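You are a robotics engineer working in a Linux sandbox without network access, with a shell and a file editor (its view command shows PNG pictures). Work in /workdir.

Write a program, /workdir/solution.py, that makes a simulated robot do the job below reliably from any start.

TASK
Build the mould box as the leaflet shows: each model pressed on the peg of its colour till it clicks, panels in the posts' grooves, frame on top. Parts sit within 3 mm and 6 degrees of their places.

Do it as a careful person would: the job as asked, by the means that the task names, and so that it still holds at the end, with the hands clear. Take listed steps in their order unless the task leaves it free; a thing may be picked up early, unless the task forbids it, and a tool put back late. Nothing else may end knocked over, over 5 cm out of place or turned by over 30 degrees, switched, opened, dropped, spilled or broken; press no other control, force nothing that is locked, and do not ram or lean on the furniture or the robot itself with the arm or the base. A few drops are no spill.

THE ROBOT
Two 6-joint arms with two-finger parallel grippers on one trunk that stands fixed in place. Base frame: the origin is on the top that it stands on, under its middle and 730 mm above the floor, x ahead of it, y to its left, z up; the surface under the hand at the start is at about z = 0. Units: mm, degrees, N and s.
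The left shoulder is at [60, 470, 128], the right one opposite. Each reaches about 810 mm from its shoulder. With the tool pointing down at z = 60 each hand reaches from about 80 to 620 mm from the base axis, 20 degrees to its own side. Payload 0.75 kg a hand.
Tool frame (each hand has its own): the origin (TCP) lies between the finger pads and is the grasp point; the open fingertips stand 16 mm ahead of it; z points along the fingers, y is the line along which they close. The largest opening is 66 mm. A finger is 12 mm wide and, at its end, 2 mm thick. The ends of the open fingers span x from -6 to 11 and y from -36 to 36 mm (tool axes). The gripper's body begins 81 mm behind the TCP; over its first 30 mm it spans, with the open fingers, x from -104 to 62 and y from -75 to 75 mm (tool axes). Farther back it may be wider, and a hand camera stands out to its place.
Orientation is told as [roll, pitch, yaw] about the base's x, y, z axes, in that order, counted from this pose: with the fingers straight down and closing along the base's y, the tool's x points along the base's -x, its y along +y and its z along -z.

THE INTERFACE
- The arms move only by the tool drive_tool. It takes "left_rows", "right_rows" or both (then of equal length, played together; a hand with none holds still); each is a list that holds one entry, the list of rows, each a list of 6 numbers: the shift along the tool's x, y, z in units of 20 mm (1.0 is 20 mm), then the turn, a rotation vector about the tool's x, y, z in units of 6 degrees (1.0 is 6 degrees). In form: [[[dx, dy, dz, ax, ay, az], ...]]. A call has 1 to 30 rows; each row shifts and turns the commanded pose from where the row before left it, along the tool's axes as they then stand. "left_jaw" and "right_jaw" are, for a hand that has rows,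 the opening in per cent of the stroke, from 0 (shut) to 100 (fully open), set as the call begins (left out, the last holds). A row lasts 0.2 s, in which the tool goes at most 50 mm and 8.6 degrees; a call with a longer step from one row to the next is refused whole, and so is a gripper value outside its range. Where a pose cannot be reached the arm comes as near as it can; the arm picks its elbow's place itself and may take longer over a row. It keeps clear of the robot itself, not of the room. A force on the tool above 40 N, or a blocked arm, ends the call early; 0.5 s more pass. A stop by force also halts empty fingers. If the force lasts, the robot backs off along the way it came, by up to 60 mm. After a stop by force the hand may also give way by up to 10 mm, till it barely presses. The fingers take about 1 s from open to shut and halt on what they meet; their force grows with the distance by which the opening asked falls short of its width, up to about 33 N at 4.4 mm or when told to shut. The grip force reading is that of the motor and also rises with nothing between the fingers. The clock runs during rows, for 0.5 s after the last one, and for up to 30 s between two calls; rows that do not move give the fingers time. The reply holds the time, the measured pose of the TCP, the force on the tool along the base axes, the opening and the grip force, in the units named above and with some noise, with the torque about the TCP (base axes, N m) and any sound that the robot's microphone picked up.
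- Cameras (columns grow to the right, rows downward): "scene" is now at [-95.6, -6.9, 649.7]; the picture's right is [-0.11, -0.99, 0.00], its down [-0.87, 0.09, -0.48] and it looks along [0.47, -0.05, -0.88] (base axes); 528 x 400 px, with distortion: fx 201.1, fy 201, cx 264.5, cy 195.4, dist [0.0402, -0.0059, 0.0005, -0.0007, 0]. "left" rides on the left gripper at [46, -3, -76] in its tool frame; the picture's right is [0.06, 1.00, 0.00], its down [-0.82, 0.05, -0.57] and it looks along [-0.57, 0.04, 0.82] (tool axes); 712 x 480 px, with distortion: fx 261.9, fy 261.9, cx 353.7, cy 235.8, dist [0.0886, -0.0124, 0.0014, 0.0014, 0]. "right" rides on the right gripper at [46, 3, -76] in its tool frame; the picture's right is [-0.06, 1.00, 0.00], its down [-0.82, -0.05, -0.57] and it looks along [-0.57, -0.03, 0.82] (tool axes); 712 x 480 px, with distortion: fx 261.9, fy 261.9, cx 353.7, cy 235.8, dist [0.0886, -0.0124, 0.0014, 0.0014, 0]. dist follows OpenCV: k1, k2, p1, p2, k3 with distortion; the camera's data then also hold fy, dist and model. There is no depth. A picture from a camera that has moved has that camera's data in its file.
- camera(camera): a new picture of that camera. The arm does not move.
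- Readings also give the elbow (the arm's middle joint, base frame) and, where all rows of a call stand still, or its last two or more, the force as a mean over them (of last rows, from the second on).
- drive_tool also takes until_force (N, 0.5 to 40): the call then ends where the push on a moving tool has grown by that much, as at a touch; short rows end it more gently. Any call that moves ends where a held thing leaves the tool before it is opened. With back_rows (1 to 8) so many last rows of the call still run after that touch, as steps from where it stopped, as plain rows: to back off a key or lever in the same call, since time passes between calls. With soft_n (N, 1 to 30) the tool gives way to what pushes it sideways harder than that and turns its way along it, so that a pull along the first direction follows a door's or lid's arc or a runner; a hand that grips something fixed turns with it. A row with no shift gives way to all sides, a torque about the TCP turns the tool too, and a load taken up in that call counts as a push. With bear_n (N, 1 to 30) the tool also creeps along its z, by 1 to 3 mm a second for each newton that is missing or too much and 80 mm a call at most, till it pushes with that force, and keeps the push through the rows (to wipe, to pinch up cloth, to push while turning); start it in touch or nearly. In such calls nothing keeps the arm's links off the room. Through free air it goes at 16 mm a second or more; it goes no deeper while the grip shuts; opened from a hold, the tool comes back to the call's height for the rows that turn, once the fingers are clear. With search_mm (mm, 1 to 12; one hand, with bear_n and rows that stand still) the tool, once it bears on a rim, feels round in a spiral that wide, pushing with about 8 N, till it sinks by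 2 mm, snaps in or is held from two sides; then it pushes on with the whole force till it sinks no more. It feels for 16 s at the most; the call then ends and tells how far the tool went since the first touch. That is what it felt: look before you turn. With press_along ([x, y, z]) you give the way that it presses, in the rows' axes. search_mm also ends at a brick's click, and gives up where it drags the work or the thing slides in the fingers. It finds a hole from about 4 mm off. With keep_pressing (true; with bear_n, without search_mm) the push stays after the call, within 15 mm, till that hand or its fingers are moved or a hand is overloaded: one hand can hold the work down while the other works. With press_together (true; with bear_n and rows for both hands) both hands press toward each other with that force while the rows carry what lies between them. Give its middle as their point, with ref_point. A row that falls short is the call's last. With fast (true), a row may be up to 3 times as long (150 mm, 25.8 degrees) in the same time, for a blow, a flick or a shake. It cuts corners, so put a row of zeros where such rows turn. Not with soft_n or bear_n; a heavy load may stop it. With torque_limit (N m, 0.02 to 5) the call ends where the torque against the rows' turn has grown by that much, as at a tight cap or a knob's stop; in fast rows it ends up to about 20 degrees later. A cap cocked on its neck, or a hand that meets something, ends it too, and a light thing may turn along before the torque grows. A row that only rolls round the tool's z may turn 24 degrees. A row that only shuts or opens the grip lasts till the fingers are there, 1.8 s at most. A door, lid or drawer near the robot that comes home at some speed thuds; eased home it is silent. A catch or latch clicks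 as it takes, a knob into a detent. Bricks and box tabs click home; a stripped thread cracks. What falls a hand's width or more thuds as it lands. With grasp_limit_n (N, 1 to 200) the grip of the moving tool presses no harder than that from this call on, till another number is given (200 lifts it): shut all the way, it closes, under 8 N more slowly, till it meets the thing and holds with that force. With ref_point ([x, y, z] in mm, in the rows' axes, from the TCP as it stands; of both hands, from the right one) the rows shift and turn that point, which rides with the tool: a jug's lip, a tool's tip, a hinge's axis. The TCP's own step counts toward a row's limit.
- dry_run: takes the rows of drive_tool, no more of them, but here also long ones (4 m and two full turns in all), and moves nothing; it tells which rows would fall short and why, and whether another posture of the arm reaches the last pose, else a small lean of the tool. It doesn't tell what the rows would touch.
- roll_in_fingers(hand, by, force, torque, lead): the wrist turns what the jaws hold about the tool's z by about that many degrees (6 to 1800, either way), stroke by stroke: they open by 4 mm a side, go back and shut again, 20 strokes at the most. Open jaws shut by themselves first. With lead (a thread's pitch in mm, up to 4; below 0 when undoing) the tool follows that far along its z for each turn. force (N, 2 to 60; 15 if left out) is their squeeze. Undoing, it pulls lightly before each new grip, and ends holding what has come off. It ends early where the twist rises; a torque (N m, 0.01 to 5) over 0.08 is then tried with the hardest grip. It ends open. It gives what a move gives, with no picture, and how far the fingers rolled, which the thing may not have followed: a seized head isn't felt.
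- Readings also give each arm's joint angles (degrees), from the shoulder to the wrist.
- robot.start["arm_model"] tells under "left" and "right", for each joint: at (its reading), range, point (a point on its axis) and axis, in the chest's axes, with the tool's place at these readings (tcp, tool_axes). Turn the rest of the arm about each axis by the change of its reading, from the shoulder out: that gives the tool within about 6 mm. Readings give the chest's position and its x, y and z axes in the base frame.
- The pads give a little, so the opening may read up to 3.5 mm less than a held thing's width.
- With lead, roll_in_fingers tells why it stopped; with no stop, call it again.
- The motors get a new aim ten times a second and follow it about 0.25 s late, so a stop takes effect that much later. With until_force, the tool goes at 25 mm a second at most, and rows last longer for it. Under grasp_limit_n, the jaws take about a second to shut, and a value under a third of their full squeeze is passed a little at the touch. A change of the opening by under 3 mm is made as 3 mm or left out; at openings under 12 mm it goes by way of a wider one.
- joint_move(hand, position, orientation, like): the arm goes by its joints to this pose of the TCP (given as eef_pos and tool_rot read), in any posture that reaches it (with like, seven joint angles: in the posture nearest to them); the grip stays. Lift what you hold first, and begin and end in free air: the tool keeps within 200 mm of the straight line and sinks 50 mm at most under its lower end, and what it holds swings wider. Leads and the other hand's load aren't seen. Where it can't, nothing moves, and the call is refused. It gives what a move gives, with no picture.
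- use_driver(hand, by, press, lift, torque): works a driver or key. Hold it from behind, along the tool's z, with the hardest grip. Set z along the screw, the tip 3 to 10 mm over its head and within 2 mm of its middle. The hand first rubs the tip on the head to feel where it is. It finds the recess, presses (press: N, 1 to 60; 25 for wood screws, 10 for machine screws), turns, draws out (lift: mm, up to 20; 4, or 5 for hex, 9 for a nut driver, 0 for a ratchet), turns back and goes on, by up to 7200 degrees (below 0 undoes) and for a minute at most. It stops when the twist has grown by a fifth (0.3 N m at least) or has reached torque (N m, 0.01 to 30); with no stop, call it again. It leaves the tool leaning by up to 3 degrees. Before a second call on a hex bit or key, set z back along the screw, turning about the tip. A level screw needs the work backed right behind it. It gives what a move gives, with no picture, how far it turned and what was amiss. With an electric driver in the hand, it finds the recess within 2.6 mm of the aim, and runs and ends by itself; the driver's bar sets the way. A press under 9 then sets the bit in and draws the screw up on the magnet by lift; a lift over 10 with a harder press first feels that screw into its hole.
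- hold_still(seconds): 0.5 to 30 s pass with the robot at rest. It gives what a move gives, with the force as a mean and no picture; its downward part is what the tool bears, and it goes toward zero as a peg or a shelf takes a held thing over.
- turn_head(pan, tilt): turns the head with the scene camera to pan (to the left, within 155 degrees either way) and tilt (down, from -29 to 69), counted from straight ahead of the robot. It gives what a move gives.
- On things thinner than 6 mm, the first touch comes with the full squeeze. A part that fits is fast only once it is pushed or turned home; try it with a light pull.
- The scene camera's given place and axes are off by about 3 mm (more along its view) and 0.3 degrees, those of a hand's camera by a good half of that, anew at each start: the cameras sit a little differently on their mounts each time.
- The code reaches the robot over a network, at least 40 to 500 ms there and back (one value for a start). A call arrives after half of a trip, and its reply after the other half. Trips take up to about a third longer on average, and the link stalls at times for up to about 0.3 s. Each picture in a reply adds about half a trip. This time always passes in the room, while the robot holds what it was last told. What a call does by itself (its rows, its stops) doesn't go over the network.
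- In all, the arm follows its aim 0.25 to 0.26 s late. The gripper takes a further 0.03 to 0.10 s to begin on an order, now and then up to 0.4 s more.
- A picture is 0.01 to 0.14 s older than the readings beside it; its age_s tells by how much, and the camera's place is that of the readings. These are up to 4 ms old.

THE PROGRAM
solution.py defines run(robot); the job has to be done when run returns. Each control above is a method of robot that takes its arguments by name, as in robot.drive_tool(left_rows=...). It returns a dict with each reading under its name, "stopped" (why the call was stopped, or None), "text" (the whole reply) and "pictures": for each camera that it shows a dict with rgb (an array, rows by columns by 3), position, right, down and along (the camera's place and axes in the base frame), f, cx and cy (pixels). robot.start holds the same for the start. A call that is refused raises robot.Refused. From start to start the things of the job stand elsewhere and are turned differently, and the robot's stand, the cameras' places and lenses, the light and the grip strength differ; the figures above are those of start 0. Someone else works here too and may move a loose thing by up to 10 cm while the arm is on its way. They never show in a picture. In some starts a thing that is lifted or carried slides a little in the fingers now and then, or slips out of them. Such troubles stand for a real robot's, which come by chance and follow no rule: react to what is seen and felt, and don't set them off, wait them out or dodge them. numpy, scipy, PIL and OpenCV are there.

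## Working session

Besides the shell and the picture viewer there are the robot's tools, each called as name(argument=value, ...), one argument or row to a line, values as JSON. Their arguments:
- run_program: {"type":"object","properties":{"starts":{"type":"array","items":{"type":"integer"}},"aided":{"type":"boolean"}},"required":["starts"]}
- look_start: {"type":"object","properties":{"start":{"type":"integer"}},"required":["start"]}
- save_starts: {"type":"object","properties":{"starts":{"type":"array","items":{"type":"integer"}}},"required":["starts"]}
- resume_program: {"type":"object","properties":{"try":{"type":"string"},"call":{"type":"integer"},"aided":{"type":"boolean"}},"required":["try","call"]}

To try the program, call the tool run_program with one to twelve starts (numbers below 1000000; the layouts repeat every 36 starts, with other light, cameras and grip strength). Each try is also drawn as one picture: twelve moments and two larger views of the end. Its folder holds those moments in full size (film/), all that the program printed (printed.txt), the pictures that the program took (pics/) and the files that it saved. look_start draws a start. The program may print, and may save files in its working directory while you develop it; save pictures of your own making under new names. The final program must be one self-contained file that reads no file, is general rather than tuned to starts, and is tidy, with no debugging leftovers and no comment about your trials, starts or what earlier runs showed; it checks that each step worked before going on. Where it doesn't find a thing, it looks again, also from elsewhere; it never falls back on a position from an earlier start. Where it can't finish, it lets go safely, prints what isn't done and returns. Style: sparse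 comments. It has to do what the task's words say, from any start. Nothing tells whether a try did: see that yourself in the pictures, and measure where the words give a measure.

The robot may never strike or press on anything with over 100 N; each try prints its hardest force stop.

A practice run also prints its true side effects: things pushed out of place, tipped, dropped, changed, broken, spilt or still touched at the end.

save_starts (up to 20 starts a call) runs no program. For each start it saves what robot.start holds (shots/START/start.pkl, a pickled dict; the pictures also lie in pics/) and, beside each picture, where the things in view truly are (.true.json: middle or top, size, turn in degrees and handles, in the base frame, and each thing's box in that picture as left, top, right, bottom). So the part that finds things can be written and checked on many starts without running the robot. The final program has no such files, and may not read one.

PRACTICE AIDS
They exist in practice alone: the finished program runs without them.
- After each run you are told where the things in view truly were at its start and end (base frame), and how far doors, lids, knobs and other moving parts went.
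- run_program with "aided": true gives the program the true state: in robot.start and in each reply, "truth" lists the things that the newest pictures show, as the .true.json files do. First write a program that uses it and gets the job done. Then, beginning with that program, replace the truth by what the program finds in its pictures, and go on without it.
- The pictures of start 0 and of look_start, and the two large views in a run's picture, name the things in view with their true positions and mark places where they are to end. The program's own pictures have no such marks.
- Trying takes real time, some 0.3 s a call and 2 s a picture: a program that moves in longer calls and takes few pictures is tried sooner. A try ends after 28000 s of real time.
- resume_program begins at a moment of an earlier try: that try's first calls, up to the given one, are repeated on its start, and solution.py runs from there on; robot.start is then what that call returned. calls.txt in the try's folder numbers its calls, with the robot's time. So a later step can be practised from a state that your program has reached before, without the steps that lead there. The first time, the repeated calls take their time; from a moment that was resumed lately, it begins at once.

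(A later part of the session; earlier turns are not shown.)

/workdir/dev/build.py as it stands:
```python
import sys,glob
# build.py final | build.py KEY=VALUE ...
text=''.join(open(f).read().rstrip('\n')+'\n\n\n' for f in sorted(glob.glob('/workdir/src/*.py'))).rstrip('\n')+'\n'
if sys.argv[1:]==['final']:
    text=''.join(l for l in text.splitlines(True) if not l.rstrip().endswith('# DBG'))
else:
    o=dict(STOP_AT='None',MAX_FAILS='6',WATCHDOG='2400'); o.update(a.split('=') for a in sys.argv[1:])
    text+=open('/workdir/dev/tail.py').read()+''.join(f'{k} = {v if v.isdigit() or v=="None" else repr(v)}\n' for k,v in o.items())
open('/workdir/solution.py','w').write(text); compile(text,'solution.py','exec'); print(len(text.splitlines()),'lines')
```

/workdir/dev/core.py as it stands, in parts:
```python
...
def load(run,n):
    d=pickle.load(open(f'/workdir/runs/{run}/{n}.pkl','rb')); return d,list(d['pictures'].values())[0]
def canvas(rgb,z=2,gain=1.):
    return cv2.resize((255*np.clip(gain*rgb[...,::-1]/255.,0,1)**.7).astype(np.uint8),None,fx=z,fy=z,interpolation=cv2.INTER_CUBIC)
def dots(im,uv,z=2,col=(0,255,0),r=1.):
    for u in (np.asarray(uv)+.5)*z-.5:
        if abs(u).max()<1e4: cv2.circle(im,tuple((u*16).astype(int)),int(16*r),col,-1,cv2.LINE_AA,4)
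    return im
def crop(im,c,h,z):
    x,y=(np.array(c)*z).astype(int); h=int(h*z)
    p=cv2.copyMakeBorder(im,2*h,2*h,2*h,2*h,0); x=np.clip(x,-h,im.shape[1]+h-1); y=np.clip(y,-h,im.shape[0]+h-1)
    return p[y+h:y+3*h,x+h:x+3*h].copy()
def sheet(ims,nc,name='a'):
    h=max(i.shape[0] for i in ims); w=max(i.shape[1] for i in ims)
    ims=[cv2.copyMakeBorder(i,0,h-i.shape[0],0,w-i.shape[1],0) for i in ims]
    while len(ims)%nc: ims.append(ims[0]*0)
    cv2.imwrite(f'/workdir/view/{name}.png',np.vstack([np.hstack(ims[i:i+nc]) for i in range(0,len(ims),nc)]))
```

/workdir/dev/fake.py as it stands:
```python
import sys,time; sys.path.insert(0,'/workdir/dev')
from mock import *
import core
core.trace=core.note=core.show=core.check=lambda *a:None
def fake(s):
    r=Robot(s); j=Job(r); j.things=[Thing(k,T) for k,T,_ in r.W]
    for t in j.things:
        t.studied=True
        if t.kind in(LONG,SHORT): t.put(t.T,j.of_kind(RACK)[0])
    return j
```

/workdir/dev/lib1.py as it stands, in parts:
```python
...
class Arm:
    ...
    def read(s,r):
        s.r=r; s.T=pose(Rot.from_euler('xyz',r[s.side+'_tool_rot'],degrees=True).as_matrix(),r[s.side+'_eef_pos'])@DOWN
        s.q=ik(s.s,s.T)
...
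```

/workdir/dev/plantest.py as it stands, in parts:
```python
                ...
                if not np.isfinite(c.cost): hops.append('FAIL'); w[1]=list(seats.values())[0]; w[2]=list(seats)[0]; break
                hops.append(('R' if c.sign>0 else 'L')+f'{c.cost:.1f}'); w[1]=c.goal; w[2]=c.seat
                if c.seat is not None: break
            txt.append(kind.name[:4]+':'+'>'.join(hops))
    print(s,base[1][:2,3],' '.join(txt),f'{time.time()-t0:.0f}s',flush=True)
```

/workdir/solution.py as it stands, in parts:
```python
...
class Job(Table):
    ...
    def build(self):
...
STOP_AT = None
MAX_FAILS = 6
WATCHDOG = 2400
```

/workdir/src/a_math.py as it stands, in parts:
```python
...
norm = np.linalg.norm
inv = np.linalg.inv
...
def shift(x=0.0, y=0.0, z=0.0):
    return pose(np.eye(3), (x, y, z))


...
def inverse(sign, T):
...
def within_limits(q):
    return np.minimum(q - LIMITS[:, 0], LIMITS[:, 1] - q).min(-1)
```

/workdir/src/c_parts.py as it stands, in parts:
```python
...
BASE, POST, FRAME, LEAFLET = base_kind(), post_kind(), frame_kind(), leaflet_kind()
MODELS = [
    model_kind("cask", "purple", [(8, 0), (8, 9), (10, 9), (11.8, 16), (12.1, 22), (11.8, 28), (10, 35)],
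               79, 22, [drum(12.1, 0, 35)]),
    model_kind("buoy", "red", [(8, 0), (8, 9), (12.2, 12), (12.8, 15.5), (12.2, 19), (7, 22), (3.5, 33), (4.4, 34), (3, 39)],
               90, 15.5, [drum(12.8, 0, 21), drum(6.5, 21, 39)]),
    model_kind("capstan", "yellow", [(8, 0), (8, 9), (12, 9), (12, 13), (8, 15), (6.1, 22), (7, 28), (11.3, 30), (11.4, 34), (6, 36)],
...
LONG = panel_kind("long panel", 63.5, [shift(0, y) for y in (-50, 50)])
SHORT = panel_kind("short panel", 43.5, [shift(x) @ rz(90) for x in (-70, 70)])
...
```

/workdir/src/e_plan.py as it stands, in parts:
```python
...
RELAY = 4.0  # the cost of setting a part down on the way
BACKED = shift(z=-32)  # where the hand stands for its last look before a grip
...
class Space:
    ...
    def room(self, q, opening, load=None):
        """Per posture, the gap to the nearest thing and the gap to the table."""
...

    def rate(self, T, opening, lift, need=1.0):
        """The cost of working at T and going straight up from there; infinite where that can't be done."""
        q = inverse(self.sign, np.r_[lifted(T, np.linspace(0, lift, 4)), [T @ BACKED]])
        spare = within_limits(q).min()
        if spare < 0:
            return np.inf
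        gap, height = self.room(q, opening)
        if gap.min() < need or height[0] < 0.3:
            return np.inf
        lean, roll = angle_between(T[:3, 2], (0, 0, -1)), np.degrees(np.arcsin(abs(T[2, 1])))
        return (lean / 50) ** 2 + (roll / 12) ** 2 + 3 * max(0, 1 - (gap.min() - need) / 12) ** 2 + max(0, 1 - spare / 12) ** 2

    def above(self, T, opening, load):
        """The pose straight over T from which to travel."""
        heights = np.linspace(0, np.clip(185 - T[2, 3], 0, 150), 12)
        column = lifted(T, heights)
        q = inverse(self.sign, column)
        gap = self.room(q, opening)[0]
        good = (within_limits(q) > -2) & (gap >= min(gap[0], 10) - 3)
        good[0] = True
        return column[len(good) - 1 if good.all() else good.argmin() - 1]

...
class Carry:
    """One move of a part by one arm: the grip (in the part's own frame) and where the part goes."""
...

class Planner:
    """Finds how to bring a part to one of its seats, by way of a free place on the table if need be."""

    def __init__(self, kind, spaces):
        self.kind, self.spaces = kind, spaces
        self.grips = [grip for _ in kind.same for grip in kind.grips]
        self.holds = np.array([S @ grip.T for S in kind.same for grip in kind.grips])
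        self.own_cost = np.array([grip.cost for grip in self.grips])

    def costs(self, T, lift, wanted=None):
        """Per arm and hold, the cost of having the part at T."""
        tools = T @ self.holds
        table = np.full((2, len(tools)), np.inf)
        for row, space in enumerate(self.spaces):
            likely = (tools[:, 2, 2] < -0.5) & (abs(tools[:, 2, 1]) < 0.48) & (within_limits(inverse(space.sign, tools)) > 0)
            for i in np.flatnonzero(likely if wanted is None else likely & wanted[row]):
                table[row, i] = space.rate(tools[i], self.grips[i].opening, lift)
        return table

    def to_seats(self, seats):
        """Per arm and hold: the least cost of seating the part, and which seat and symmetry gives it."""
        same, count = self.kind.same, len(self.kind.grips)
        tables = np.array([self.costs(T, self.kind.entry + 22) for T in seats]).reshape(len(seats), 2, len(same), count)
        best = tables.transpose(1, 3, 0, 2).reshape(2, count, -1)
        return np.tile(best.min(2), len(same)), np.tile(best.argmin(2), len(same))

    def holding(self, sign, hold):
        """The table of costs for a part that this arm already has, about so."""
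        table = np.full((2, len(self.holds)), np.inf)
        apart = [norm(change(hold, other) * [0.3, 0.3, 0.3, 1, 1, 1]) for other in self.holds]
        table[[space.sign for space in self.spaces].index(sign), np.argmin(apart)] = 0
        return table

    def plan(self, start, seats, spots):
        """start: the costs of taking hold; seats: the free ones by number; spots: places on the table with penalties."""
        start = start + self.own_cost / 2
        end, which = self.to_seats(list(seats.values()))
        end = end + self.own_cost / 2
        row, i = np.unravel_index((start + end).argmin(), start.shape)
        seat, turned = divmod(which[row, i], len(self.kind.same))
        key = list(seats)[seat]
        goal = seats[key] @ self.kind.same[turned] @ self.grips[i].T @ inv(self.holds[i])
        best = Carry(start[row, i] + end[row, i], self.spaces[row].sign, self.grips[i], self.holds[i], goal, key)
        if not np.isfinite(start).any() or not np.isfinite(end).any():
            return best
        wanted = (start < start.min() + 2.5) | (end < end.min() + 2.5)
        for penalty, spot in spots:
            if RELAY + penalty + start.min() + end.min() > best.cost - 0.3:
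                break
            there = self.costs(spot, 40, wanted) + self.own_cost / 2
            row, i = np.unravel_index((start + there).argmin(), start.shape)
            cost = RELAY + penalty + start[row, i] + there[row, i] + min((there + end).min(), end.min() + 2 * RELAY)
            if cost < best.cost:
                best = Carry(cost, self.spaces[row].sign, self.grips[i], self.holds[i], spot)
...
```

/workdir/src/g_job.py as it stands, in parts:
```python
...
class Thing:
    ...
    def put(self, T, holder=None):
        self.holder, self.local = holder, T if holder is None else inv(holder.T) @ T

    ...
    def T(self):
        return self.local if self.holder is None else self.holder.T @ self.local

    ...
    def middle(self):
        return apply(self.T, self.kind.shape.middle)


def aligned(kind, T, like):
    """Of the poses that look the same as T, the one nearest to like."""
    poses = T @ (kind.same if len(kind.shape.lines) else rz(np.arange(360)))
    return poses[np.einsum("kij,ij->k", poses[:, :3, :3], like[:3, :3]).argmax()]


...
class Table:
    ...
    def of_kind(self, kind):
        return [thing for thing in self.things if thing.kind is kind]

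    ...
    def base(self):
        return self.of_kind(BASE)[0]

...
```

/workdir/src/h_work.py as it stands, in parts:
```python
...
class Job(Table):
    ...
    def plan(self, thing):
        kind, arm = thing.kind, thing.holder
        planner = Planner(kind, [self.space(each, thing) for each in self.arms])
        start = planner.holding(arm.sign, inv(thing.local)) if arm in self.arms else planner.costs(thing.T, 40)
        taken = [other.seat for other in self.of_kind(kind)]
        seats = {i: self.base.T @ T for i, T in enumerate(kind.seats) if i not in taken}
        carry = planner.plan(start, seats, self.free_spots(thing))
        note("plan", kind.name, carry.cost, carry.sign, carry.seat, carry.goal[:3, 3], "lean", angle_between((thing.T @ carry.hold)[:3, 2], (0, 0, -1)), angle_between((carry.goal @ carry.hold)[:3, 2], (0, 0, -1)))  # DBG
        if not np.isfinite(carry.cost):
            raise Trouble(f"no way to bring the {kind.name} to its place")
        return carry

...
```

```bash
cd /workdir && python3 - <<'E'
def sub(f,a,b,n=1):
    s=open(f).read(); assert a in s,(f,a); open(f,'w').write(s.replace(a,b,n))
s=open('src/e_plan.py').read()
i,j=s.index('    def rate(self'),s.index('    def above(self')
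s=s[:i]+'''    def rate(self, T, opening, lift, need=1.0):
        """Per tool pose, the cost of working there and leaving it; infinite where that can't be done."""
        ways = [shift(z=height) @ T for height in np.linspace(0, lift, 4)] + [T @ BACKED]
        q = inverse(self.sign, np.stack(ways, 1))
        spare, cost = within_limits(q).min(1), np.full(len(T), np.inf)
        good = (spare > 0) & (T[:, 2, 2] < -0.45) & (abs(T[:, 2, 1]) < 0.3)
        if good.any():
            gap, height = (value.reshape(-1, 5).min(1) for value in self.room(q[good].reshape(-1, 6), opening))
            lean, roll = np.degrees(np.arccos(np.minimum(-T[good, 2, 2], 1))), np.degrees(np.arcsin(T[good, 2, 1]))
            sums = (lean / 50) ** 2 + (roll / 12) ** 2 + 3 * np.maximum(0, 1 - (gap - need) / 12) ** 2
            cost[good] = np.where((gap > need) & (height > 0.3), sums + np.maximum(0, 1 - spare[good] / 12) ** 2, np.inf)
        return cost

'''+s[j:]
i=s.index('class Planner:')
s=s[:i]+'''class Planner:
    """Finds how to bring a part to one of its seats, by way of a free place on the table if need be.

    Its tables tell, per arm and grip, the cost of having the part somewhere and the tool's pose there."""

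    def __init__(self, kind, spaces):
        self.kind, self.spaces = kind, spaces
        self.holds = kind.same[None] @ np.array([grip.T for grip in kind.grips])[:, None]
        self.own_cost = np.array([grip.cost for grip in kind.grips]) / 2

    def table(self, T, lift, wanted=True):
        tools = T @ self.holds
        costs = np.full((2, *tools.shape[:2]), np.inf)
        for space, cost, rows in zip(self.spaces, costs, np.broadcast_to(wanted, costs.shape[:2])):
            for opening in {grip.opening for grip in self.kind.grips}:
                some = rows & [grip.opening == opening for grip in self.kind.grips]
                cost[some] = space.rate(tools[some].reshape(-1, 4, 4), opening, lift).reshape(-1, tools.shape[1])
        return costs.min(2) + self.own_cost, tools[np.arange(len(tools)), costs.argmin(2)]

    def holding(self, sign, T, tool):
        """The table for a part at T that this arm's tool already holds."""
        tools, costs = T @ self.holds, np.full((2, len(self.holds)), np.inf)
        apart = norm((tools - tool)[..., :3, :] * [40, 40, 40, 0.3], axis=(2, 3))
        costs[[space.sign for space in self.spaces].index(sign), apart.min(1).argmin()] = 0
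        return costs, np.array([tools[np.arange(len(tools)), apart.argmin(1)]] * 2)

    def plan(self, T, source, seats, spots):
        """source: the table for taking hold; seats: the free ones by number; spots: places on the table with penalties."""
        def carry(table, extra, seat=None):
            costs = source[0] + table[0] + extra
            at = np.unravel_index(costs.argmin(), costs.shape)
            hold = inv(T) @ source[1][at]
            return Carry(costs[at], self.spaces[at[0]].sign, self.kind.grips[at[1]], hold, table[1][at] @ inv(hold), seat)

        ends = {number: self.table(seat, self.kind.entry + 22) for number, seat in seats.items()}
        best = min((carry(table, 0, number) for number, table in ends.items()), key=lambda found: found.cost)
        start, end = source[0], np.min([costs for costs, _ in ends.values()], 0)
        wanted, idle = (start < start.min() + 2.5) | (end < end.min() + 2.5), 0
        for penalty, spot in spots:
            if not RELAY + penalty + start.min() + end.min() < best.cost - 0.3 or idle > 40 and best.cost < 2.5 * RELAY:
                break
            there = self.table(spot, 40, wanted)
            found = carry(there, RELAY + penalty + min((there[0] + end).min(), end.min() + 2 * RELAY))
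            best, idle = (found, 0) if found.cost < best.cost - 0.1 else (best, idle + 1)
        return best
'''
open('src/e_plan.py','w').write(s)
sub('src/h_work.py','''        start = planner.holding(arm.sign, inv(thing.local)) if arm in self.arms else planner.costs(thing.T, 40)''','''        source = planner.holding(arm.sign, thing.T, arm.T) if arm in self.arms else planner.table(thing.T, 40)''')
sub('src/h_work.py','planner.plan(start, seats,','planner.plan(thing.T, source, seats,')
sub('src/g_job.py','''np.einsum("kij,ij->k", poses[:, :3, :3], like[:3, :3]).argmax()]''','''np.einsum("kij,ij,i->k", poses[:, :3, :3], like[:3, :3], [1, 1, 20]).argmax()]''')
E
cat > dev/plans.py <<'E'
from fake import *
for s in map(int,sys.argv[1:]):
    j=fake(s); t0=time.time(); txt=[]
    for kind in MODELS+[POST,LONG,SHORT,FRAME]:
        for t in sorted(j.of_kind(kind),key=lambda t:-abs(t.middle[1])):
            hops=[]
            for hop in range(4):
                try: c=j.plan(t)
                except Trouble: hops.append('FAIL'); t.seat=[i for i in range(4) if i not in[u.seat for u in j.of_kind(kind)]][0]; t.put(j.base.T@kind.seats[t.seat],j.base); break
                hops.append(('R' if c.sign>0 else 'L')+f'{c.cost:.1f}'); t.put(c.goal); t.seat=c.seat
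                if c.seat is not None: break
            txt.append(kind.name[:4]+':'+'>'.join(hops))
    print(s,' '.join(txt),f'{time.time()-t0:.0f}s',flush=True)
E
python3 dev/build.py; (cd dev; timeout 300 python3 plans.py 0 1 8 29 35 > /tmp/a.txt) & time timeout -s INT 500 python3 dev/mock.py 0; wait; cat /tmp/a.txt; grep -v '   \. ' /tmp/mock0/log.txt | cut -c1-200 | sed -n '40,110p'
```

```text
1579 lines
the long panel won't enter its seat
the long panel won't enter its seat
the long panel won't enter its seat
the long panel won't enter its seat
the long panel won't enter its seat
the long panel won't enter its seat
stopped early
calls 568 sim 668.3 real 149 cpu 145
post 0.1; post 0.7; post 0.5; post 0.4; short panel 240.4; short panel 218.4; long panel 52.6; long panel 256.5; frame 278.6; buoy 0.2; cask 8.7; capstan 0.5; 0 cask:L3.8 buoy:R4.9 caps:R3.2 post:L0.0 post:L0.0 post:L0.4 post:R0.4 long:L0.0 long:L1.2 shor:L0.2 shor:L3.0 fram:R0.0 6s
1 cask:R1.2 buoy:R2.4 caps:R7.7>R3.2 post:L0.0 post:L0.0 post:R1.3 post:R0.0 long:L0.0 long:L4.8>R0.1 shor:L0.6 shor:L1.4 fram:R0.0 13s
8 cask:R4.3 buoy:R7.2>R2.2 caps:R7.6>R3.2 post:L0.0 post:R0.0 post:L0.4 post:R0.4 long:L0.0 long:L4.7>R0.0 shor:L0.7 shor:L0.9 fram:R0.0 25s
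29 cask:FAIL buoy:R2.2 caps:L10.9>L3.3 post:L0.0 post:R0.0 post:R0.0 post:R0.2 long:L0.4 long:L0.4 shor:L0.1 shor:R2.5 fram:R0.0 20s
35 cask:R1.2 buoy:FAIL caps:R4.9 post:L0.0 post:L0.0 post:R1.3 post:R1.3 long:L0.4 long:L0.4 shor:L0.1 shor:L5.1>R0.9 fram:R0.0 6s
  53  121.9 == cask
  56  129.7 fit 19 cask 0.83 241 [156.36  45.82   8.71]
  56  129.7 plan cask 3.31 -1 0 [294.72 -50.5   15.15] lean 18.89 60.00
  61  140.7 fit 20 cask 0.83 320 [156.57  45.9    8.54]
  64  143.8 gripped 23.20 24.20 [ 0.2   0.08  0.1  -0.06 -0.01 -0.02]
  70  157.7 fit 21 held cask 0.89 297 [21.34 -0.09 20.11] [-0.01 -0.09  0.21  0.   -0.02 -0.01]
  70  157.7 fit 22 base 0.83 1623 [295.07 -50.59  15.28] [ 0.35 -0.09  0.13  0.05 -0.15  0.16]
  70  157.7 line up [-0.18 -0.4  17.67 -0.14  0.12 -0.18]
  72  158.8 fit 23 held cask 0.89 297 [21.34 -0.09 20.13] [ 0.   -0.    0.01  0.   -0.02 -0.  ]
  72  158.8 fit 24 base 0.80 1703 [295.3  -50.71  15.24] [ 0.23 -0.11  0.24  0.08 -0.1   0.18]
  72  158.8 line up [-0.63  0.01  5.31  0.35  0.22 -0.33]
  75  160.6 fit 25 held cask 0.89 297 [21.35 -0.1  20.11] [-0.01  0.    0.    0.01  0.07 -0.02]
  75  160.6 fit 26 base 0.81 1726 [295.33 -50.69  15.25] [ 0.03  0.02  0.25  0.07 -0.08 -0.07]
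  75  160.6 line up [ 0.07 -0.08  0.11  0.12  0.1   0.13]
  76  161.9 lowered 3.00 [-0.23  0.14  2.88  0.33  0.16  0.12] [0 0 0] False
  77  162.8 lowered -1 [-0.36  0.21 -0.03  0.42  0.22  0.11] [0 0 0] False
  78  163.9 bear 5 [-0.36  0.21 -0.03  0.42  0.22  0.11] [0 0 0] False
  79  165.0 bear 10 [-0.36  0.21 -0.03  0.42  0.22  0.11] [0 0 0] False
  80  166.1 bear 15 [-0.36  0.21 -0.03  0.42  0.22  0.11] [0 0 0] False
  81  167.2 bear 20 [-0.36  0.21 -0.03  0.42  0.22  0.11] [0 0 0] False
  82  168.3 bear 25 [-0.36  0.21 -0.03  0.42  0.22  0.11] [0 0 0] False
  83  169.4 bear 30 [-0.36  0.21 -0.03  0.42  0.22  0.11] [0 0 0] False
  84  170.5 bear 35 [-0.36  0.31 -0.03  0.42  0.22  0.11] [0 0 0] False
  88  174.2 fit 27 base 0.68 1932 [295.02 -50.58  15.23] [-0.31  0.11  0.23  0.07 -0.15 -0.11]
  88  174.2 fit 28 seated cask 0.13 361 [294.83 -50.46  14.44] [-0.19  0.12 -0.79 -0.76  1.05  0.  ]
  88  174.2 == buoy
  91  184.4 fit 29 buoy 0.80 367 [ 168.38 -232.97   13.07]
  91  184.4 plan buoy 4.89 1 0 [306.04 -14.22  15.  ] lean 30.10 60.00
  93  188.5 fit 30 buoy 0.86 464 [ 168.5  -232.88   12.97]
  96  191.8 gripped 24.60 25.60 [ 0.08  0.02  0.31 -0.02 -0.    0.  ]
 100  201.1 fit 31 held buoy 0.92 550 [15.63  0.16 16.89] [-0.08  0.17  0.33  0.   -0.43 -0.01]
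 100  201.1 fit 32 base 0.68 1667 [293.91 -50.45  14.98] [-1.11  0.14 -0.02 -0.18 -0.08  0.09]
 100  201.1 line up [ 1.68 -0.27 17.72 -0.03 -0.3  -0.05]
 102  202.2 fit 33 held buoy 0.92 549 [15.59  0.17 16.95] [-0.02  0.    0.03 -0.01 -0.1   0.01]
 102  202.2 fit 34 base 0.68 1547 [294.11 -50.59  15.04] [ 0.2  -0.14  0.04 -0.06  0.08 -0.09]
 102  202.2 line up [-0.22  0.2   5.29 -0.14 -0.22  0.16]
 105  204.0 fit 35 held buoy 0.91 549 [15.58  0.17 16.97] [-0.   -0.    0.02 -0.   -0.02  0.  ]
 105  204.0 fit 36 base 0.68 1646 [294.12 -50.6   15.04] [ 0.01 -0.02  0.04 -0.06  0.07  0.01]
 105  204.0 line up [-0.02 -0.01  0.18 -0.04 -0.41  0.17]
 106  205.3 lowered 3.00 [ 0.18 -0.1   3.   -0.06 -0.49  0.29] [0 0 0] False
 107  206.2 lowered -1 [ 0.21 -0.14 -0.02 -0.11 -0.58  0.39] [0 0 0] False
 108  207.3 bear 5 [ 0.21 -0.14 -0.02 -0.11 -0.58  0.39] [0 0 0] True
 112  210.8 fit 37 base 0.68 2292 [294.01 -50.71  15.07] [-0.11 -0.11  0.07 -0.02  0.03  0.11]
 112  210.8 fit 38 seated buoy 0.86 589 [305.28 -14.58  14.94] [ 0.32 -0.26 -0.11 -0.06 -0.19  0.  ]
 112  210.8 == capstan
 115  217.8 fit 39 capstan 0.81 400 [ 159.8  -278.66   13.44]
 115  217.8 plan capstan 3.20 1 0 [283.07 -87.1   15.  ] lean 47.90 45.00
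 118  225.6 fit 40 capstan 0.80 482 [ 158.48 -277.81   12.61]
 121  228.9 gripped 23.00 24.00 [-0.04  0.2   0.05  0.03 -0.04  0.02]
 125  238.6 fit 41 held capstan 0.66 557 [-6.11 -0.25 17.12] [-0.12 -0.21 -0.3   0.11 -0.2   0.11]
 125  238.6 fit 42 base 0.68 2308 [294.08 -50.57  14.67] [ 0.07  0.14 -0.33 -0.04 -0.18 -0.13]
 125  238.6 line up [-0.5   0.41 18.22  0.15  0.41  0.19]
 127  239.7 fit 43 held capstan 0.66 557 [-6.12 -0.24 17.09] [ 0.    0.01 -0.03 -0.01 -0.02 -0.01]
 127  239.7 fit 44 base 0.67 2544 [294.03 -50.6   14.68] [-0.04 -0.02 -0.32 -0.04 -0.15  0.01]
 127  239.7 line up [-0.11  0.08  5.62 -0.51  0.61 -0.1 ]
 132  243.3 fit 45 held capstan 0.65 557 [-6.11 -0.24 17.07] [ 0.01 -0.   -0.02 -0.01 -0.01 -0.01]
 132  243.3 fit 46 base 0.65 2627 [294.04 -50.58  14.67] [ 0.01  0.02 -0.33 -0.05 -0.16  0.  ]
 132  243.3 line up [ 0.05  0.03 -0.02 -0.69  0.39 -0.08]
 133  244.6 lowered 3.00 [ 0.15  0.04  2.86 -0.99  0.52 -0.26] [0 0 0] False
 134  245.5 lowered -1 [ 0.1  -0.46 -1.28 -1.18  0.56 -0.3 ] [0 0 0] False
 135  246.6 bear 5 [ 0.1  -0.46 -1.28 -1.18  0.56 -0.3 ] [0 0 0] False
 136  247.7 bear 10 [ 0.1  -0.46 -1.28 -1.18  0.56 -0.3 ] [0 0 0] False
 137  248.8 bear 15 [ 0.1  -0.46 -1.28 -1.18  0.56 -0.3 ] [0 0 0] False
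 138  249.9 bear 20 [ 0.1  -0.46 -1.28 -1.18  0.56 -0.3 ] [0 0 0] False
 139  251.0 bear 25 [ 0.1  -0.46 -1.28 -1.18  0.56 -0.3 ] [0 0 0] False
 140  252.1 bear 30 [ 0.1  -0.56 -1.28 -1.18  0.56 -0.3 ] [0 0 0] False
 141  253.2 bear 35 [ 0.1  -0.56 -1.28 -1.18  0.56 -0.3 ] [0 0 0] False
 145  256.7 fit 47 base 0.68 2875 [294.02 -50.63  14.68] [-0.02 -0.05 -0.32 -0.03 -0.2  -0.02]
 145  256.7 fit 48 seated capstan 0.79 405 [281.82 -87.81  13.76] [-1.17 -0.81 -0.91 -1.72  2.28 -0.01]
 145  256.7 == post
 151  270.8 fit 49 post 0.85 382 [427.39 334.21   0.74]
real	2m31.634s
user	3m35.588s
sys	0m8.451s
```

```bash
cd /workdir && python3 dev/build.py MAX_FAILS=3 WATCHDOG=1500
```

```text
1579 lines
```

run_program(
  starts=[1,6,13],
  aided=true,
)

```text
start 1: the program ran to its end; ended at 652 s after 627 calls; force stops 0; side effects: mould cask is still touched; picture: runs/011_start1/film.png
truly, at the start (base frame, mm): mould base middle [334.0, -52.0, 12.0], turned -141.0 degrees; corner post middle [122.0, -23.0, 36.0], turned 98.0 degrees; corner post middle [281.0, 340.0, 36.0], turned -9.0 degrees; corner post middle [256.0, 284.0, 36.0], turned 139.0 degrees; corner post middle [65.0, 132.0, 36.0], turned 153.0 degrees; short side panel middle [350.0, 207.0, 34.0], turned -111.0 degrees; short side panel middle [383.0, 194.0, 34.0], turned -111.0 degrees; long side panel middle [417.0, 181.0, 34.0], turned -111.0 degrees; long side panel middle [450.0, 168.0, 34.0], turned -111.0 degrees; tie frame middle [402.0, -263.0, 6.0], turned -3.0 degrees; model buoy middle [121.0, -225.0, 13.0], turned -64.0 degrees; model cask middle [315.0, -435.0, 11.0], turned -6.0 degrees; model capstan middle [428.0, -371.0, 12.0], turned 53.0 degrees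; slotted block middle [400.0, 188.0, 11.0], turned -111.0 degrees; mould box leaflet middle [614.0, 15.0, 133.0], turned -92.0 degrees; silicone tub middle [650.0, -370.0, 65.0], turned -90.0 degrees
truly, at the end (base frame, mm): mould base middle [334.0, -52.0, 12.0], turned -141.0 degrees; corner post middle [122.0, -23.0, 36.0], turned 98.0 degrees; corner post middle [281.0, 340.0, 36.0], turned -9.0 degrees; corner post middle [256.0, 284.0, 36.0], turned 139.0 degrees; corner post middle [65.0, 132.0, 36.0], turned 153.0 degrees; short side panel middle [350.0, 207.0, 34.0], turned -111.0 degrees; short side panel middle [383.0, 194.0, 34.0], turned -111.0 degrees; long side panel middle [417.0, 181.0, 34.0], turned -111.0 degrees; long side panel middle [450.0, 168.0, 34.0], turned -111.0 degrees; tie frame middle [402.0, -263.0, 6.0], turned -3.0 degrees; model buoy middle [121.0, -225.0, 13.0], turned -64.0 degrees; model cask middle [333.0, -52.0, 42.0], turned -68.0 degrees; model capstan middle [428.0, -371.0, 12.0], turned 53.0 degrees; lamp mast middle [335.0, 490.0, 27.0], turned -90.0 degrees; tug funnel middle [320.0, 565.0, 20.0], turned -90.0 degrees; wheelhouse roof middle [245.0, 475.0, 9.0], turned -100.0 degrees
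the cask won't enter its seat
the cask won't enter its seat
the cask won't enter its seat
stopped early
calls 627 sim 651.7 real 943 cpu 73

start 6: the program ran to its end; ended at 643 s after 484 calls; force stops 1, the hardest at 45 N; side effects: mould cask is still touched; picture: runs/011_start6/film.png
truly, at the start (base frame, mm): mould base middle [332.0, -46.0, 12.0], turned -19.0 degrees; corner post middle [16.0, 213.0, 36.0], turned -69.0 degrees; corner post middle [434.0, 265.0, 36.0], turned -69.0 degrees; corner post middle [188.0, 203.0, 36.0], turned 58.0 degrees; corner post middle [209.0, 263.0, 36.0], turned 79.0 degrees; short side panel middle [265.0, 211.0, 34.0], turned -88.0 degrees; short side panel middle [301.0, 212.0, 34.0], turned -88.0 degrees; long side panel middle [337.0, 214.0, 34.0], turned -88.0 degrees; long side panel middle [373.0, 215.0, 34.0], turned -88.0 degrees; tie frame middle [321.0, -298.0, 6.0], turned 137.0 degrees; model buoy middle [99.0, -211.0, 13.0], turned 19.0 degrees; model cask middle [23.0, -193.0, 11.0], turned -172.0 degrees; model capstan middle [138.0, -132.0, 12.0], turned -84.0 degrees; slotted block middle [319.0, 213.0, 11.0], turned -88.0 degrees; mould box leaflet middle [565.0, -4.0, 133.0], turned -91.0 degrees; silicone tub middle [600.0, -320.0, 65.0], turned -90.0 degrees
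truly, at the end (base frame, mm): mould base middle [332.0, -46.0, 12.0], turned -19.0 degrees; corner post middle [16.0, 213.0, 36.0], turned -69.0 degrees; corner post middle [434.0, 265.0, 36.0], turned -69.0 degrees; corner post middle [188.0, 203.0, 36.0], turned 58.0 degrees; corner post middle [209.0, 263.0, 36.0], turned 79.0 degrees; short side panel middle [265.0, 211.0, 34.0], turned -88.0 degrees; short side panel middle [301.0, 212.0, 34.0], turned -88.0 degrees; long side panel middle [337.0, 214.0, 34.0], turned -88.0 degrees; long side panel middle [373.0, 215.0, 34.0], turned -88.0 degrees; tie frame middle [321.0, -298.0, 6.0], turned 137.0 degrees; model buoy middle [99.0, -211.0, 13.0], turned 19.0 degrees; model cask middle [329.0, -42.0, 45.0], turned 129.0 degrees; model capstan middle [138.0, -132.0, 12.0], turned -84.0 degrees; lamp mast middle [285.0, 540.0, 27.0], turned -90.0 degrees; mould box leaflet middle [565.0, -4.0, 133.0], turned -91.0 degrees; anchor windlass middle [365.0, 535.0, 12.0], turned -104.0 degrees
the right arm was stopped: stopped in row 2 (right hand): the force on the tool passed its limit at 45 N (the readings are from after the stop); the commanded pose is now the measured one
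the cask won't enter its seat
the cask won't enter its seat
stopped early
calls 484 sim 642.7 real 891 cpu 65

start 13: the program ran to its end; ended at 644 s after 638 calls; force stops 0; side effects: mould cask is still touched; picture: runs/011_start13/film.png
truly, at the start (base frame, mm): mould base middle [201.0, 39.0, 12.0], turned -117.0 degrees; corner post middle [399.0, 7.0, 36.0], turned 124.0 degrees; corner post middle [442.0, 251.0, 36.0], turned -162.0 degrees; corner post middle [394.0, 349.0, 36.0], turned -43.0 degrees; corner post middle [427.0, 155.0, 36.0], turned 50.0 degrees; short side panel middle [270.0, 228.0, 34.0], turned -83.0 degrees; short side panel middle [306.0, 233.0, 34.0], turned -83.0 degrees; long side panel middle [341.0, 237.0, 34.0], turned -83.0 degrees; long side panel middle [377.0, 241.0, 34.0], turned -83.0 degrees; tie frame middle [275.0, -210.0, 6.0], turned 92.0 degrees; model buoy middle [139.0, -243.0, 13.0], turned -154.0 degrees; model cask middle [414.0, -251.0, 11.0], turned 155.0 degrees; model capstan middle [88.0, -309.0, 12.0], turned -12.0 degrees; slotted block middle [323.0, 235.0, 11.0], turned -83.0 degrees; mould box leaflet middle [578.0, -19.0, 133.0], turned -94.0 degrees; model paint pot middle [662.0, 356.0, 24.0], turned -78.0 degrees
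truly, at the end (base frame, mm): mould base middle [201.0, 39.0, 12.0], turned -117.0 degrees; corner post middle [399.0, 7.0, 36.0], turned 124.0 degrees; corner post middle [442.0, 251.0, 36.0], turned -162.0 degrees; corner post middle [394.0, 349.0, 36.0], turned -43.0 degrees; corner post middle [427.0, 155.0, 36.0], turned 50.0 degrees; short side panel middle [270.0, 228.0, 34.0], turned -83.0 degrees; short side panel middle [306.0, 233.0, 34.0], turned -83.0 degrees; long side panel middle [341.0, 237.0, 34.0], turned -83.0 degrees; long side panel middle [377.0, 241.0, 34.0], turned -83.0 degrees; tie frame middle [275.0, -210.0, 6.0], turned 92.0 degrees; model buoy middle [139.0, -243.0, 13.0], turned -154.0 degrees; model cask middle [202.0, 40.0, 44.0], turned -97.0 degrees; model capstan middle [88.0, -309.0, 12.0], turned -12.0 degrees; lamp mast middle [335.0, 540.0, 27.0], turned -90.0 degrees; wheelhouse roof middle [245.0, 525.0, 9.0], turned -100.0 degrees; slotted block middle [323.0, 235.0, 11.0], turned -83.0 degrees
the cask won't enter its seat
the cask won't enter its seat
the cask won't enter its seat
stopped early
calls 638 sim 643.6 real 935 cpu 82
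```

```bash
cd /workdir; cat > dev/fits.py <<'E'
# fits.py RUN n1 n2 ... [z=zoom] [h=halfsize]: overlays of numbered fits
from core import *
a=[x for x in sys.argv[2:] if '=' not in x]; o=dict(z='2',h='0',nc='3',raw='0'); o.update(x.split('=') for x in sys.argv[2:] if '=' in x)
run=sys.argv[1] if sys.argv[1][0]=='/' else '/workdir/runs/'+sys.argv[1]; z=float(o['z']); ims=[]
for grp in a:
    im=None
    for k,n in enumerate(grp.split('+')):
        call,cam,name,share,uv=pickle.load(open(f'{run}/fit{int(n):03d}.pkl','rb'))
        if im is None:
            rgb=cv2.imread(f'{run}/pics/{call:03d}_{cam}.png')[...,::-1]; im=canvas(rgb,z,215/np.percentile(rgb,98)); c=(uv.min(0)+uv.max(0))/2 if len(uv) else (356,240); title=f'{n} {name} {share:.2f}'
        if o['raw']=='0': dots(im,uv,z,[(0,255,0),(255,0,255)][k%2],.9)
    if float(o['h']): im=crop(im,c,float(o['h']),z)
    cv2.putText(im,title,(4,16),0,.55,(0,255,255),1,cv2.LINE_AA); ims.append(im)
sheet(ims,min(int(o['nc']),len(ims)))
E
grep -v '   \. ' runs/011_start1/log.txt | cut -c1-330 | head -75
```

```text
   6    9.4 fit 1 leaflet 0.75 947 [519.33  20.84  -0.34]
   6    9.4 fit 2 base 0.73 529 [338.41 -49.8   14.63]
   6    9.4 fit 3 slotted block 0.68 517 [403.19 187.65  -0.03]
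   6    9.4 fit 4 frame 0.68 534 [ 405.6  -260.37   -0.05]
   6    9.4 spots cask [[0.61, [ 313 -431]]]
   6    9.4 spots buoy [[0.55, [ 124 -218]]]
   6    9.4 spots capstan [[0.55, [ 430 -368]]]
   6    9.4 spots post [[0.55, [121 -23]], [0.54, [ 67 127]], [0.46, [280 334]], [0.45, [256 280]], [0.21, [391 448]], [0.18, [247 424]]]
   6    9.4 spots long panel []
   6    9.4 spots short panel []
   6    9.4 world leaflet[589.  17. 137.]-3:-1 base[338. -50.   8.]-141:5 slotted block[403. 188.  11.]-111:-1 short panel[353. 207.  34.]-111:3 short panel[386. 194.  34.]-111:3 long panel[420. 181.  34.]-111:3 long panel[454. 168.  34.]-111:4 frame[ 406. -260.    5.]177:4 cask[ 313. -431.   12.]0:4 buoy[ 124. -218.   13.]0:8 c
   8   20.8 fit 5 base 0.84 1528 [328.74 -61.61  19.9 ]
   8   20.8 calibration right base [ 0.75  0.52 -0.14 -1.35 -2.56 -0.27] [ 0.06 -0.24  0.16 -0.02  0.01  0.  ] [0.12] [[338.65 -49.97  15.01], [ 405.6  -260.37    0.  ]]
  13   32.7 fit 6 base 0.90 1337 [340.14 -50.49  16.42]
  13   32.7 calibration right base [ 0.82 -0.1   0.62 -1.34 -2.65 -0.44] [-0.56 -0.6   1.93  0.    0.01  0.02] [0.52 0.53] [[337.33 -52.5   15.04], [ 405.6  -260.37    0.  ]]
  18   47.3 fit 7 frame 0.77 2383 [ 403.62 -264.14   -2.56]
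  18   47.3 calibration right frame [ 0.85  0.32 -0.35 -1.21 -2.16 -1.13] [ 0.2  -0.88  3.32 -0.05  0.02  0.  ] [0.79 1.3  0.71] [[338.35 -49.86  15.23], [ 408.45 -260.99   -0.17]]
  20   53.0 fit 8 frame 0.75 2376 [ 407.83 -260.5    -0.1 ]
  20   53.0 calibration right frame [ 0.91  0.35 -0.44 -1.34 -2.09 -0.89] [ 0.17 -1.04  3.54 -0.05  0.05  0.03] [0.73 1.38 1.07 0.64] [[338.63 -49.74  15.18], [ 408.57 -260.53   -0.1 ]]
  22   61.1 fit 9 frame 0.72 2016 [ 407.63 -260.27   -0.31]
  22   61.1 calibration right frame [ 0.89  0.33 -0.4  -1.3  -2.12 -0.88] [-0.03 -1.13  3.25 -0.11  0.04  0.02] [0.77 1.55 1.56 0.99 1.3 ] [[338.53 -49.86  15.31], [ 408.04 -260.65   -0.13]]
  25   70.2 fit 10 base 0.85 1722 [338.36 -49.91  15.4 ]
  25   70.2 calibration right base [ 0.88  0.33 -0.38 -1.31 -2.14 -0.93] [-0.05 -0.93  3.26 -0.05  0.04  0.02] [0.92 1.46 1.51 1.14 1.37 0.92] [[338.54 -49.91  15.35], [ 408.02 -260.74   -0.15]]
  27   77.2 fit 11 base 0.73 1741 [338.27 -49.46  15.91]
  27   77.2 calibration right base [ 0.86  0.28 -0.31 -1.28 -2.15 -0.97] [ 0.02 -0.87  3.21 -0.02  0.03  0.01] [1.06 1.09 1.66 1.17 1.52 0.99 0.94] [[338.43 -50.09  15.49], [ 407.71 -260.89   -0.17]]
  32   92.8 fit 12 slotted block 0.87 1880 [403.84 198.22  -3.48]
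  32   92.8 calibration left slotted block [-1.03 -0.26 -0.26  2.55 -0.55  1.83] [ 0.07  0.07  0.03  0.01 -0.01 -0.02] [0.14] [[403.   187.43  -0.  ], [338.43 -50.09  15.49]]
  37  103.8 fit 13 slotted block 0.80 2262 [403.41 183.71   0.76]
  37  103.8 calibration left slotted block [-1.19 -0.26 -0.18  2.58 -0.45  1.83] [-1.27 -0.01 -0.45 -0.08 -0.12 -0.08] [0.18 0.2 ] [[403.03 187.15  -0.01], [338.43 -50.09  15.49]]
  39  109.6 fit 14 base 0.86 1550 [337.37 -50.93  17.19]
  39  109.6 calibration left base [-1.2   0.14 -0.71  2.47 -0.26  2.13] [-1.6   0.11 -0.39 -0.08 -0.11 -0.07] [0.84 0.27 0.39] [[404.82 186.54  -0.14], [338.39 -50.79  15.63]]
  41  115.5 fit 15 base 0.87 1287 [338.82 -53.16  16.55]
  41  115.5 calibration left base [-1.22 -0.25  0.34  2.54 -0.95  2.1 ] [-0.79  0.52 -2.2  -0.09 -0.1  -0.07] [1.15 0.43 0.8  1.48] [[402.52 188.25  -0.65], [338.49 -51.21  15.97]]
  46  127.8 fit 16 base 0.75 1417 [339.31 -51.45  16.96]
  46  127.8 calibration left base [-1.22 -0.24  0.47  2.52 -1.01  1.95] [-1.03  0.75 -2.74 -0.09 -0.02 -0.01] [1.45 0.52 1.06 1.29 1.15] [[402.1  188.69  -0.78], [338.43 -50.79  15.93]]
  48  135.1 fit 17 slotted block 0.87 1802 [401.78 188.44  -1.37]
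  48  135.1 calibration left slotted block [-1.24 -0.19  0.41  2.55 -1.02  1.89] [-0.99  0.82 -2.81 -0.08 -0.04 -0.03] [1.18 0.53 1.24 1.38 1.33 1.22] [[402.3  188.44  -0.86], [338.62 -50.96  15.91]]
  50  140.3 fit 18 slotted block 0.81 1915 [402.23 188.28  -0.44]
  50  140.3 calibration left slotted block [-1.26 -0.18  0.37  2.58 -1.06  1.81] [-0.78  0.8  -2.56 -0.05 -0.09 -0.06] [1.31 0.51 1.32 1.4  1.74 1.21 2.04] [[402.72 188.14  -0.84], [338.86 -51.3   15.88]]
  50  140.3 == cask
  53  150.3 fit 19 cask 0.72 242 [ 338.24 -434.71    7.99]
  53  150.3 plan cask 2.11 1 0 [338.86 -51.3   15.88] lean 41.03 38.00
  55  157.9 fit 20 cask 0.63 288 [ 337.4  -434.83    8.28]
  62  165.4 gripped 22.40 24.20 [-1.11  0.31  0.05  1.29  1.    0.12]
  66  175.3 fit 21 held cask 0.67 329 [-10.25  -0.18  26.32] [ 0.64 -0.23  0.41 -0.07 -1.12 -0.06]
  66  175.3 fit 22 base 0.85 1670 [338.56 -50.25  15.82] [-0.3   1.05 -0.05 -0.03 -0.04  0.27]
  66  175.3 line up [-0.7   0.51 18.28 -0.9  -0.36  0.4 ]
  68  177.0 fit 23 held cask 0.67 323 [-10.38  -0.1   26.19] [ 0.1  -0.04 -0.04 -0.19 -0.49 -0.17]
  68  177.0 fit 24 base 0.83 1835 [338.79 -50.36  15.7 ] [ 0.23 -0.11  0.7  -0.   -0.1   0.  ]
  68  177.0 line up [-0.58 -1.55  4.84 -2.    0.01 -0.28]
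  74  182.1 fit 25 held cask 0.63 323 [-10.58  -0.13  26.32] [-0.05 -0.07  0.19 -0.08 -0.33 -0.06]
  74  182.1 fit 26 base 0.84 1869 [338.44 -50.21  15.81] [-0.35  0.15  0.81 -0.05 -0.03  0.03]
  74  182.1 line up [-1.14 -1.73 -1.9  -1.45  0.28  0.23]
  80  187.0 fit 27 held cask 0.64 322 [-10.7  -0.   26.3] [-0.02  0.03  0.03 -0.15 -0.23 -0.13]
  80  187.0 fit 28 base 0.86 1914 [338.51 -50.28  16.05] [ 0.07 -0.06  1.05 -0.04 -0.04 -0.02]
  80  187.0 line up [-2.01 -1.97 -1.57 -0.49  0.67  0.72]
  86  191.9 fit 29 held cask 0.61 332 [-10.95   0.13  26.38] [-0.01 -0.11  0.18 -0.39 -0.52 -0.35]
  86  191.9 fit 30 base 0.85 1867 [338.36 -50.39  15.82] [-0.14 -0.11  0.82 -0.05 -0.01  0.  ]
  86  191.9 line up [-0.48 -1.25 -0.46  0.3   0.36  0.47]
  92  196.9 fit 31 held cask 0.61 331 [-11.39   0.36  26.67] [-0.16 -0.22  0.41 -0.7  -0.61 -0.63]
  92  196.9 fit 32 base 0.86 1864 [338.52 -50.23  15.84] [ 0.16  0.16  0.84 -0.04 -0.03 -0.03]
  92  196.9 line up [-0.48 -0.68 -1.07  0.5  -0.47  0.3 ]
  98  203.3 lowered 3.00 [-0.31 -0.41 10.2   1.56  0.38  0.46] [-1.3 -0.8  3.1] False
  99  204.2 lowered 10.50 [-0.35  0.03 10.3   1.66  0.43  0.43] [ 1.4  2.7 -0.4] False
 100  204.2 fit 33 held cask 0.66 318 [-11.46   0.67  26.77] [-0.04 -0.03  0.12 -0.52 -0.07 -0.48]
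 100  204.2 fit 34 base 0.87 1881 [338.35 -50.34  15.84] [-0.17 -0.11  0.84 -0.05  0.    0.01]
 100  204.2 line up [-1.74 -0.51 -0.54  1.59 -0.2   0.4 ]
 106  209.6 fit 35 held cask 0.68 323 [-11.42   0.91  26.82] [-0.02 -0.05  0.03 -0.46  0.11 -0.42]
 106  209.6 fit 36 base 0.84 1865 [338.47 -50.31  15.92] [ 0.12  0.03  0.92 -0.07  0.    0.  ]
 106  209.6 line up [-0.97 -0.15 -0.04  2.78 -0.68 -0.08]
 112  215.1 fit 37 held cask 0.68 315 [-11.39   1.18  26.75] [ 0.02  0.05 -0.06 -0.33  0.02 -0.3 ]
 112  215.1 fit 38 base 0.85 1894 [338.34 -50.17  15.75] [-0.14  0.15  0.75 -0.07  0.01 -0.05]
 112  215.1 line up [-1.63 -0.67 -0.76  2.95 -1.04 -0.19]
 118  220.9 fit 39 held cask 0.69 315 [-11.33   1.27  26.78] [ 0.01 -0.03  0.01 -0.18  0.11 -0.17]
 118  220.9 fit 40 base 0.86 1907 [338.53 -50.33  16.  ] [ 0.19 -0.16  1.   -0.03 -0.01  0.05]
```

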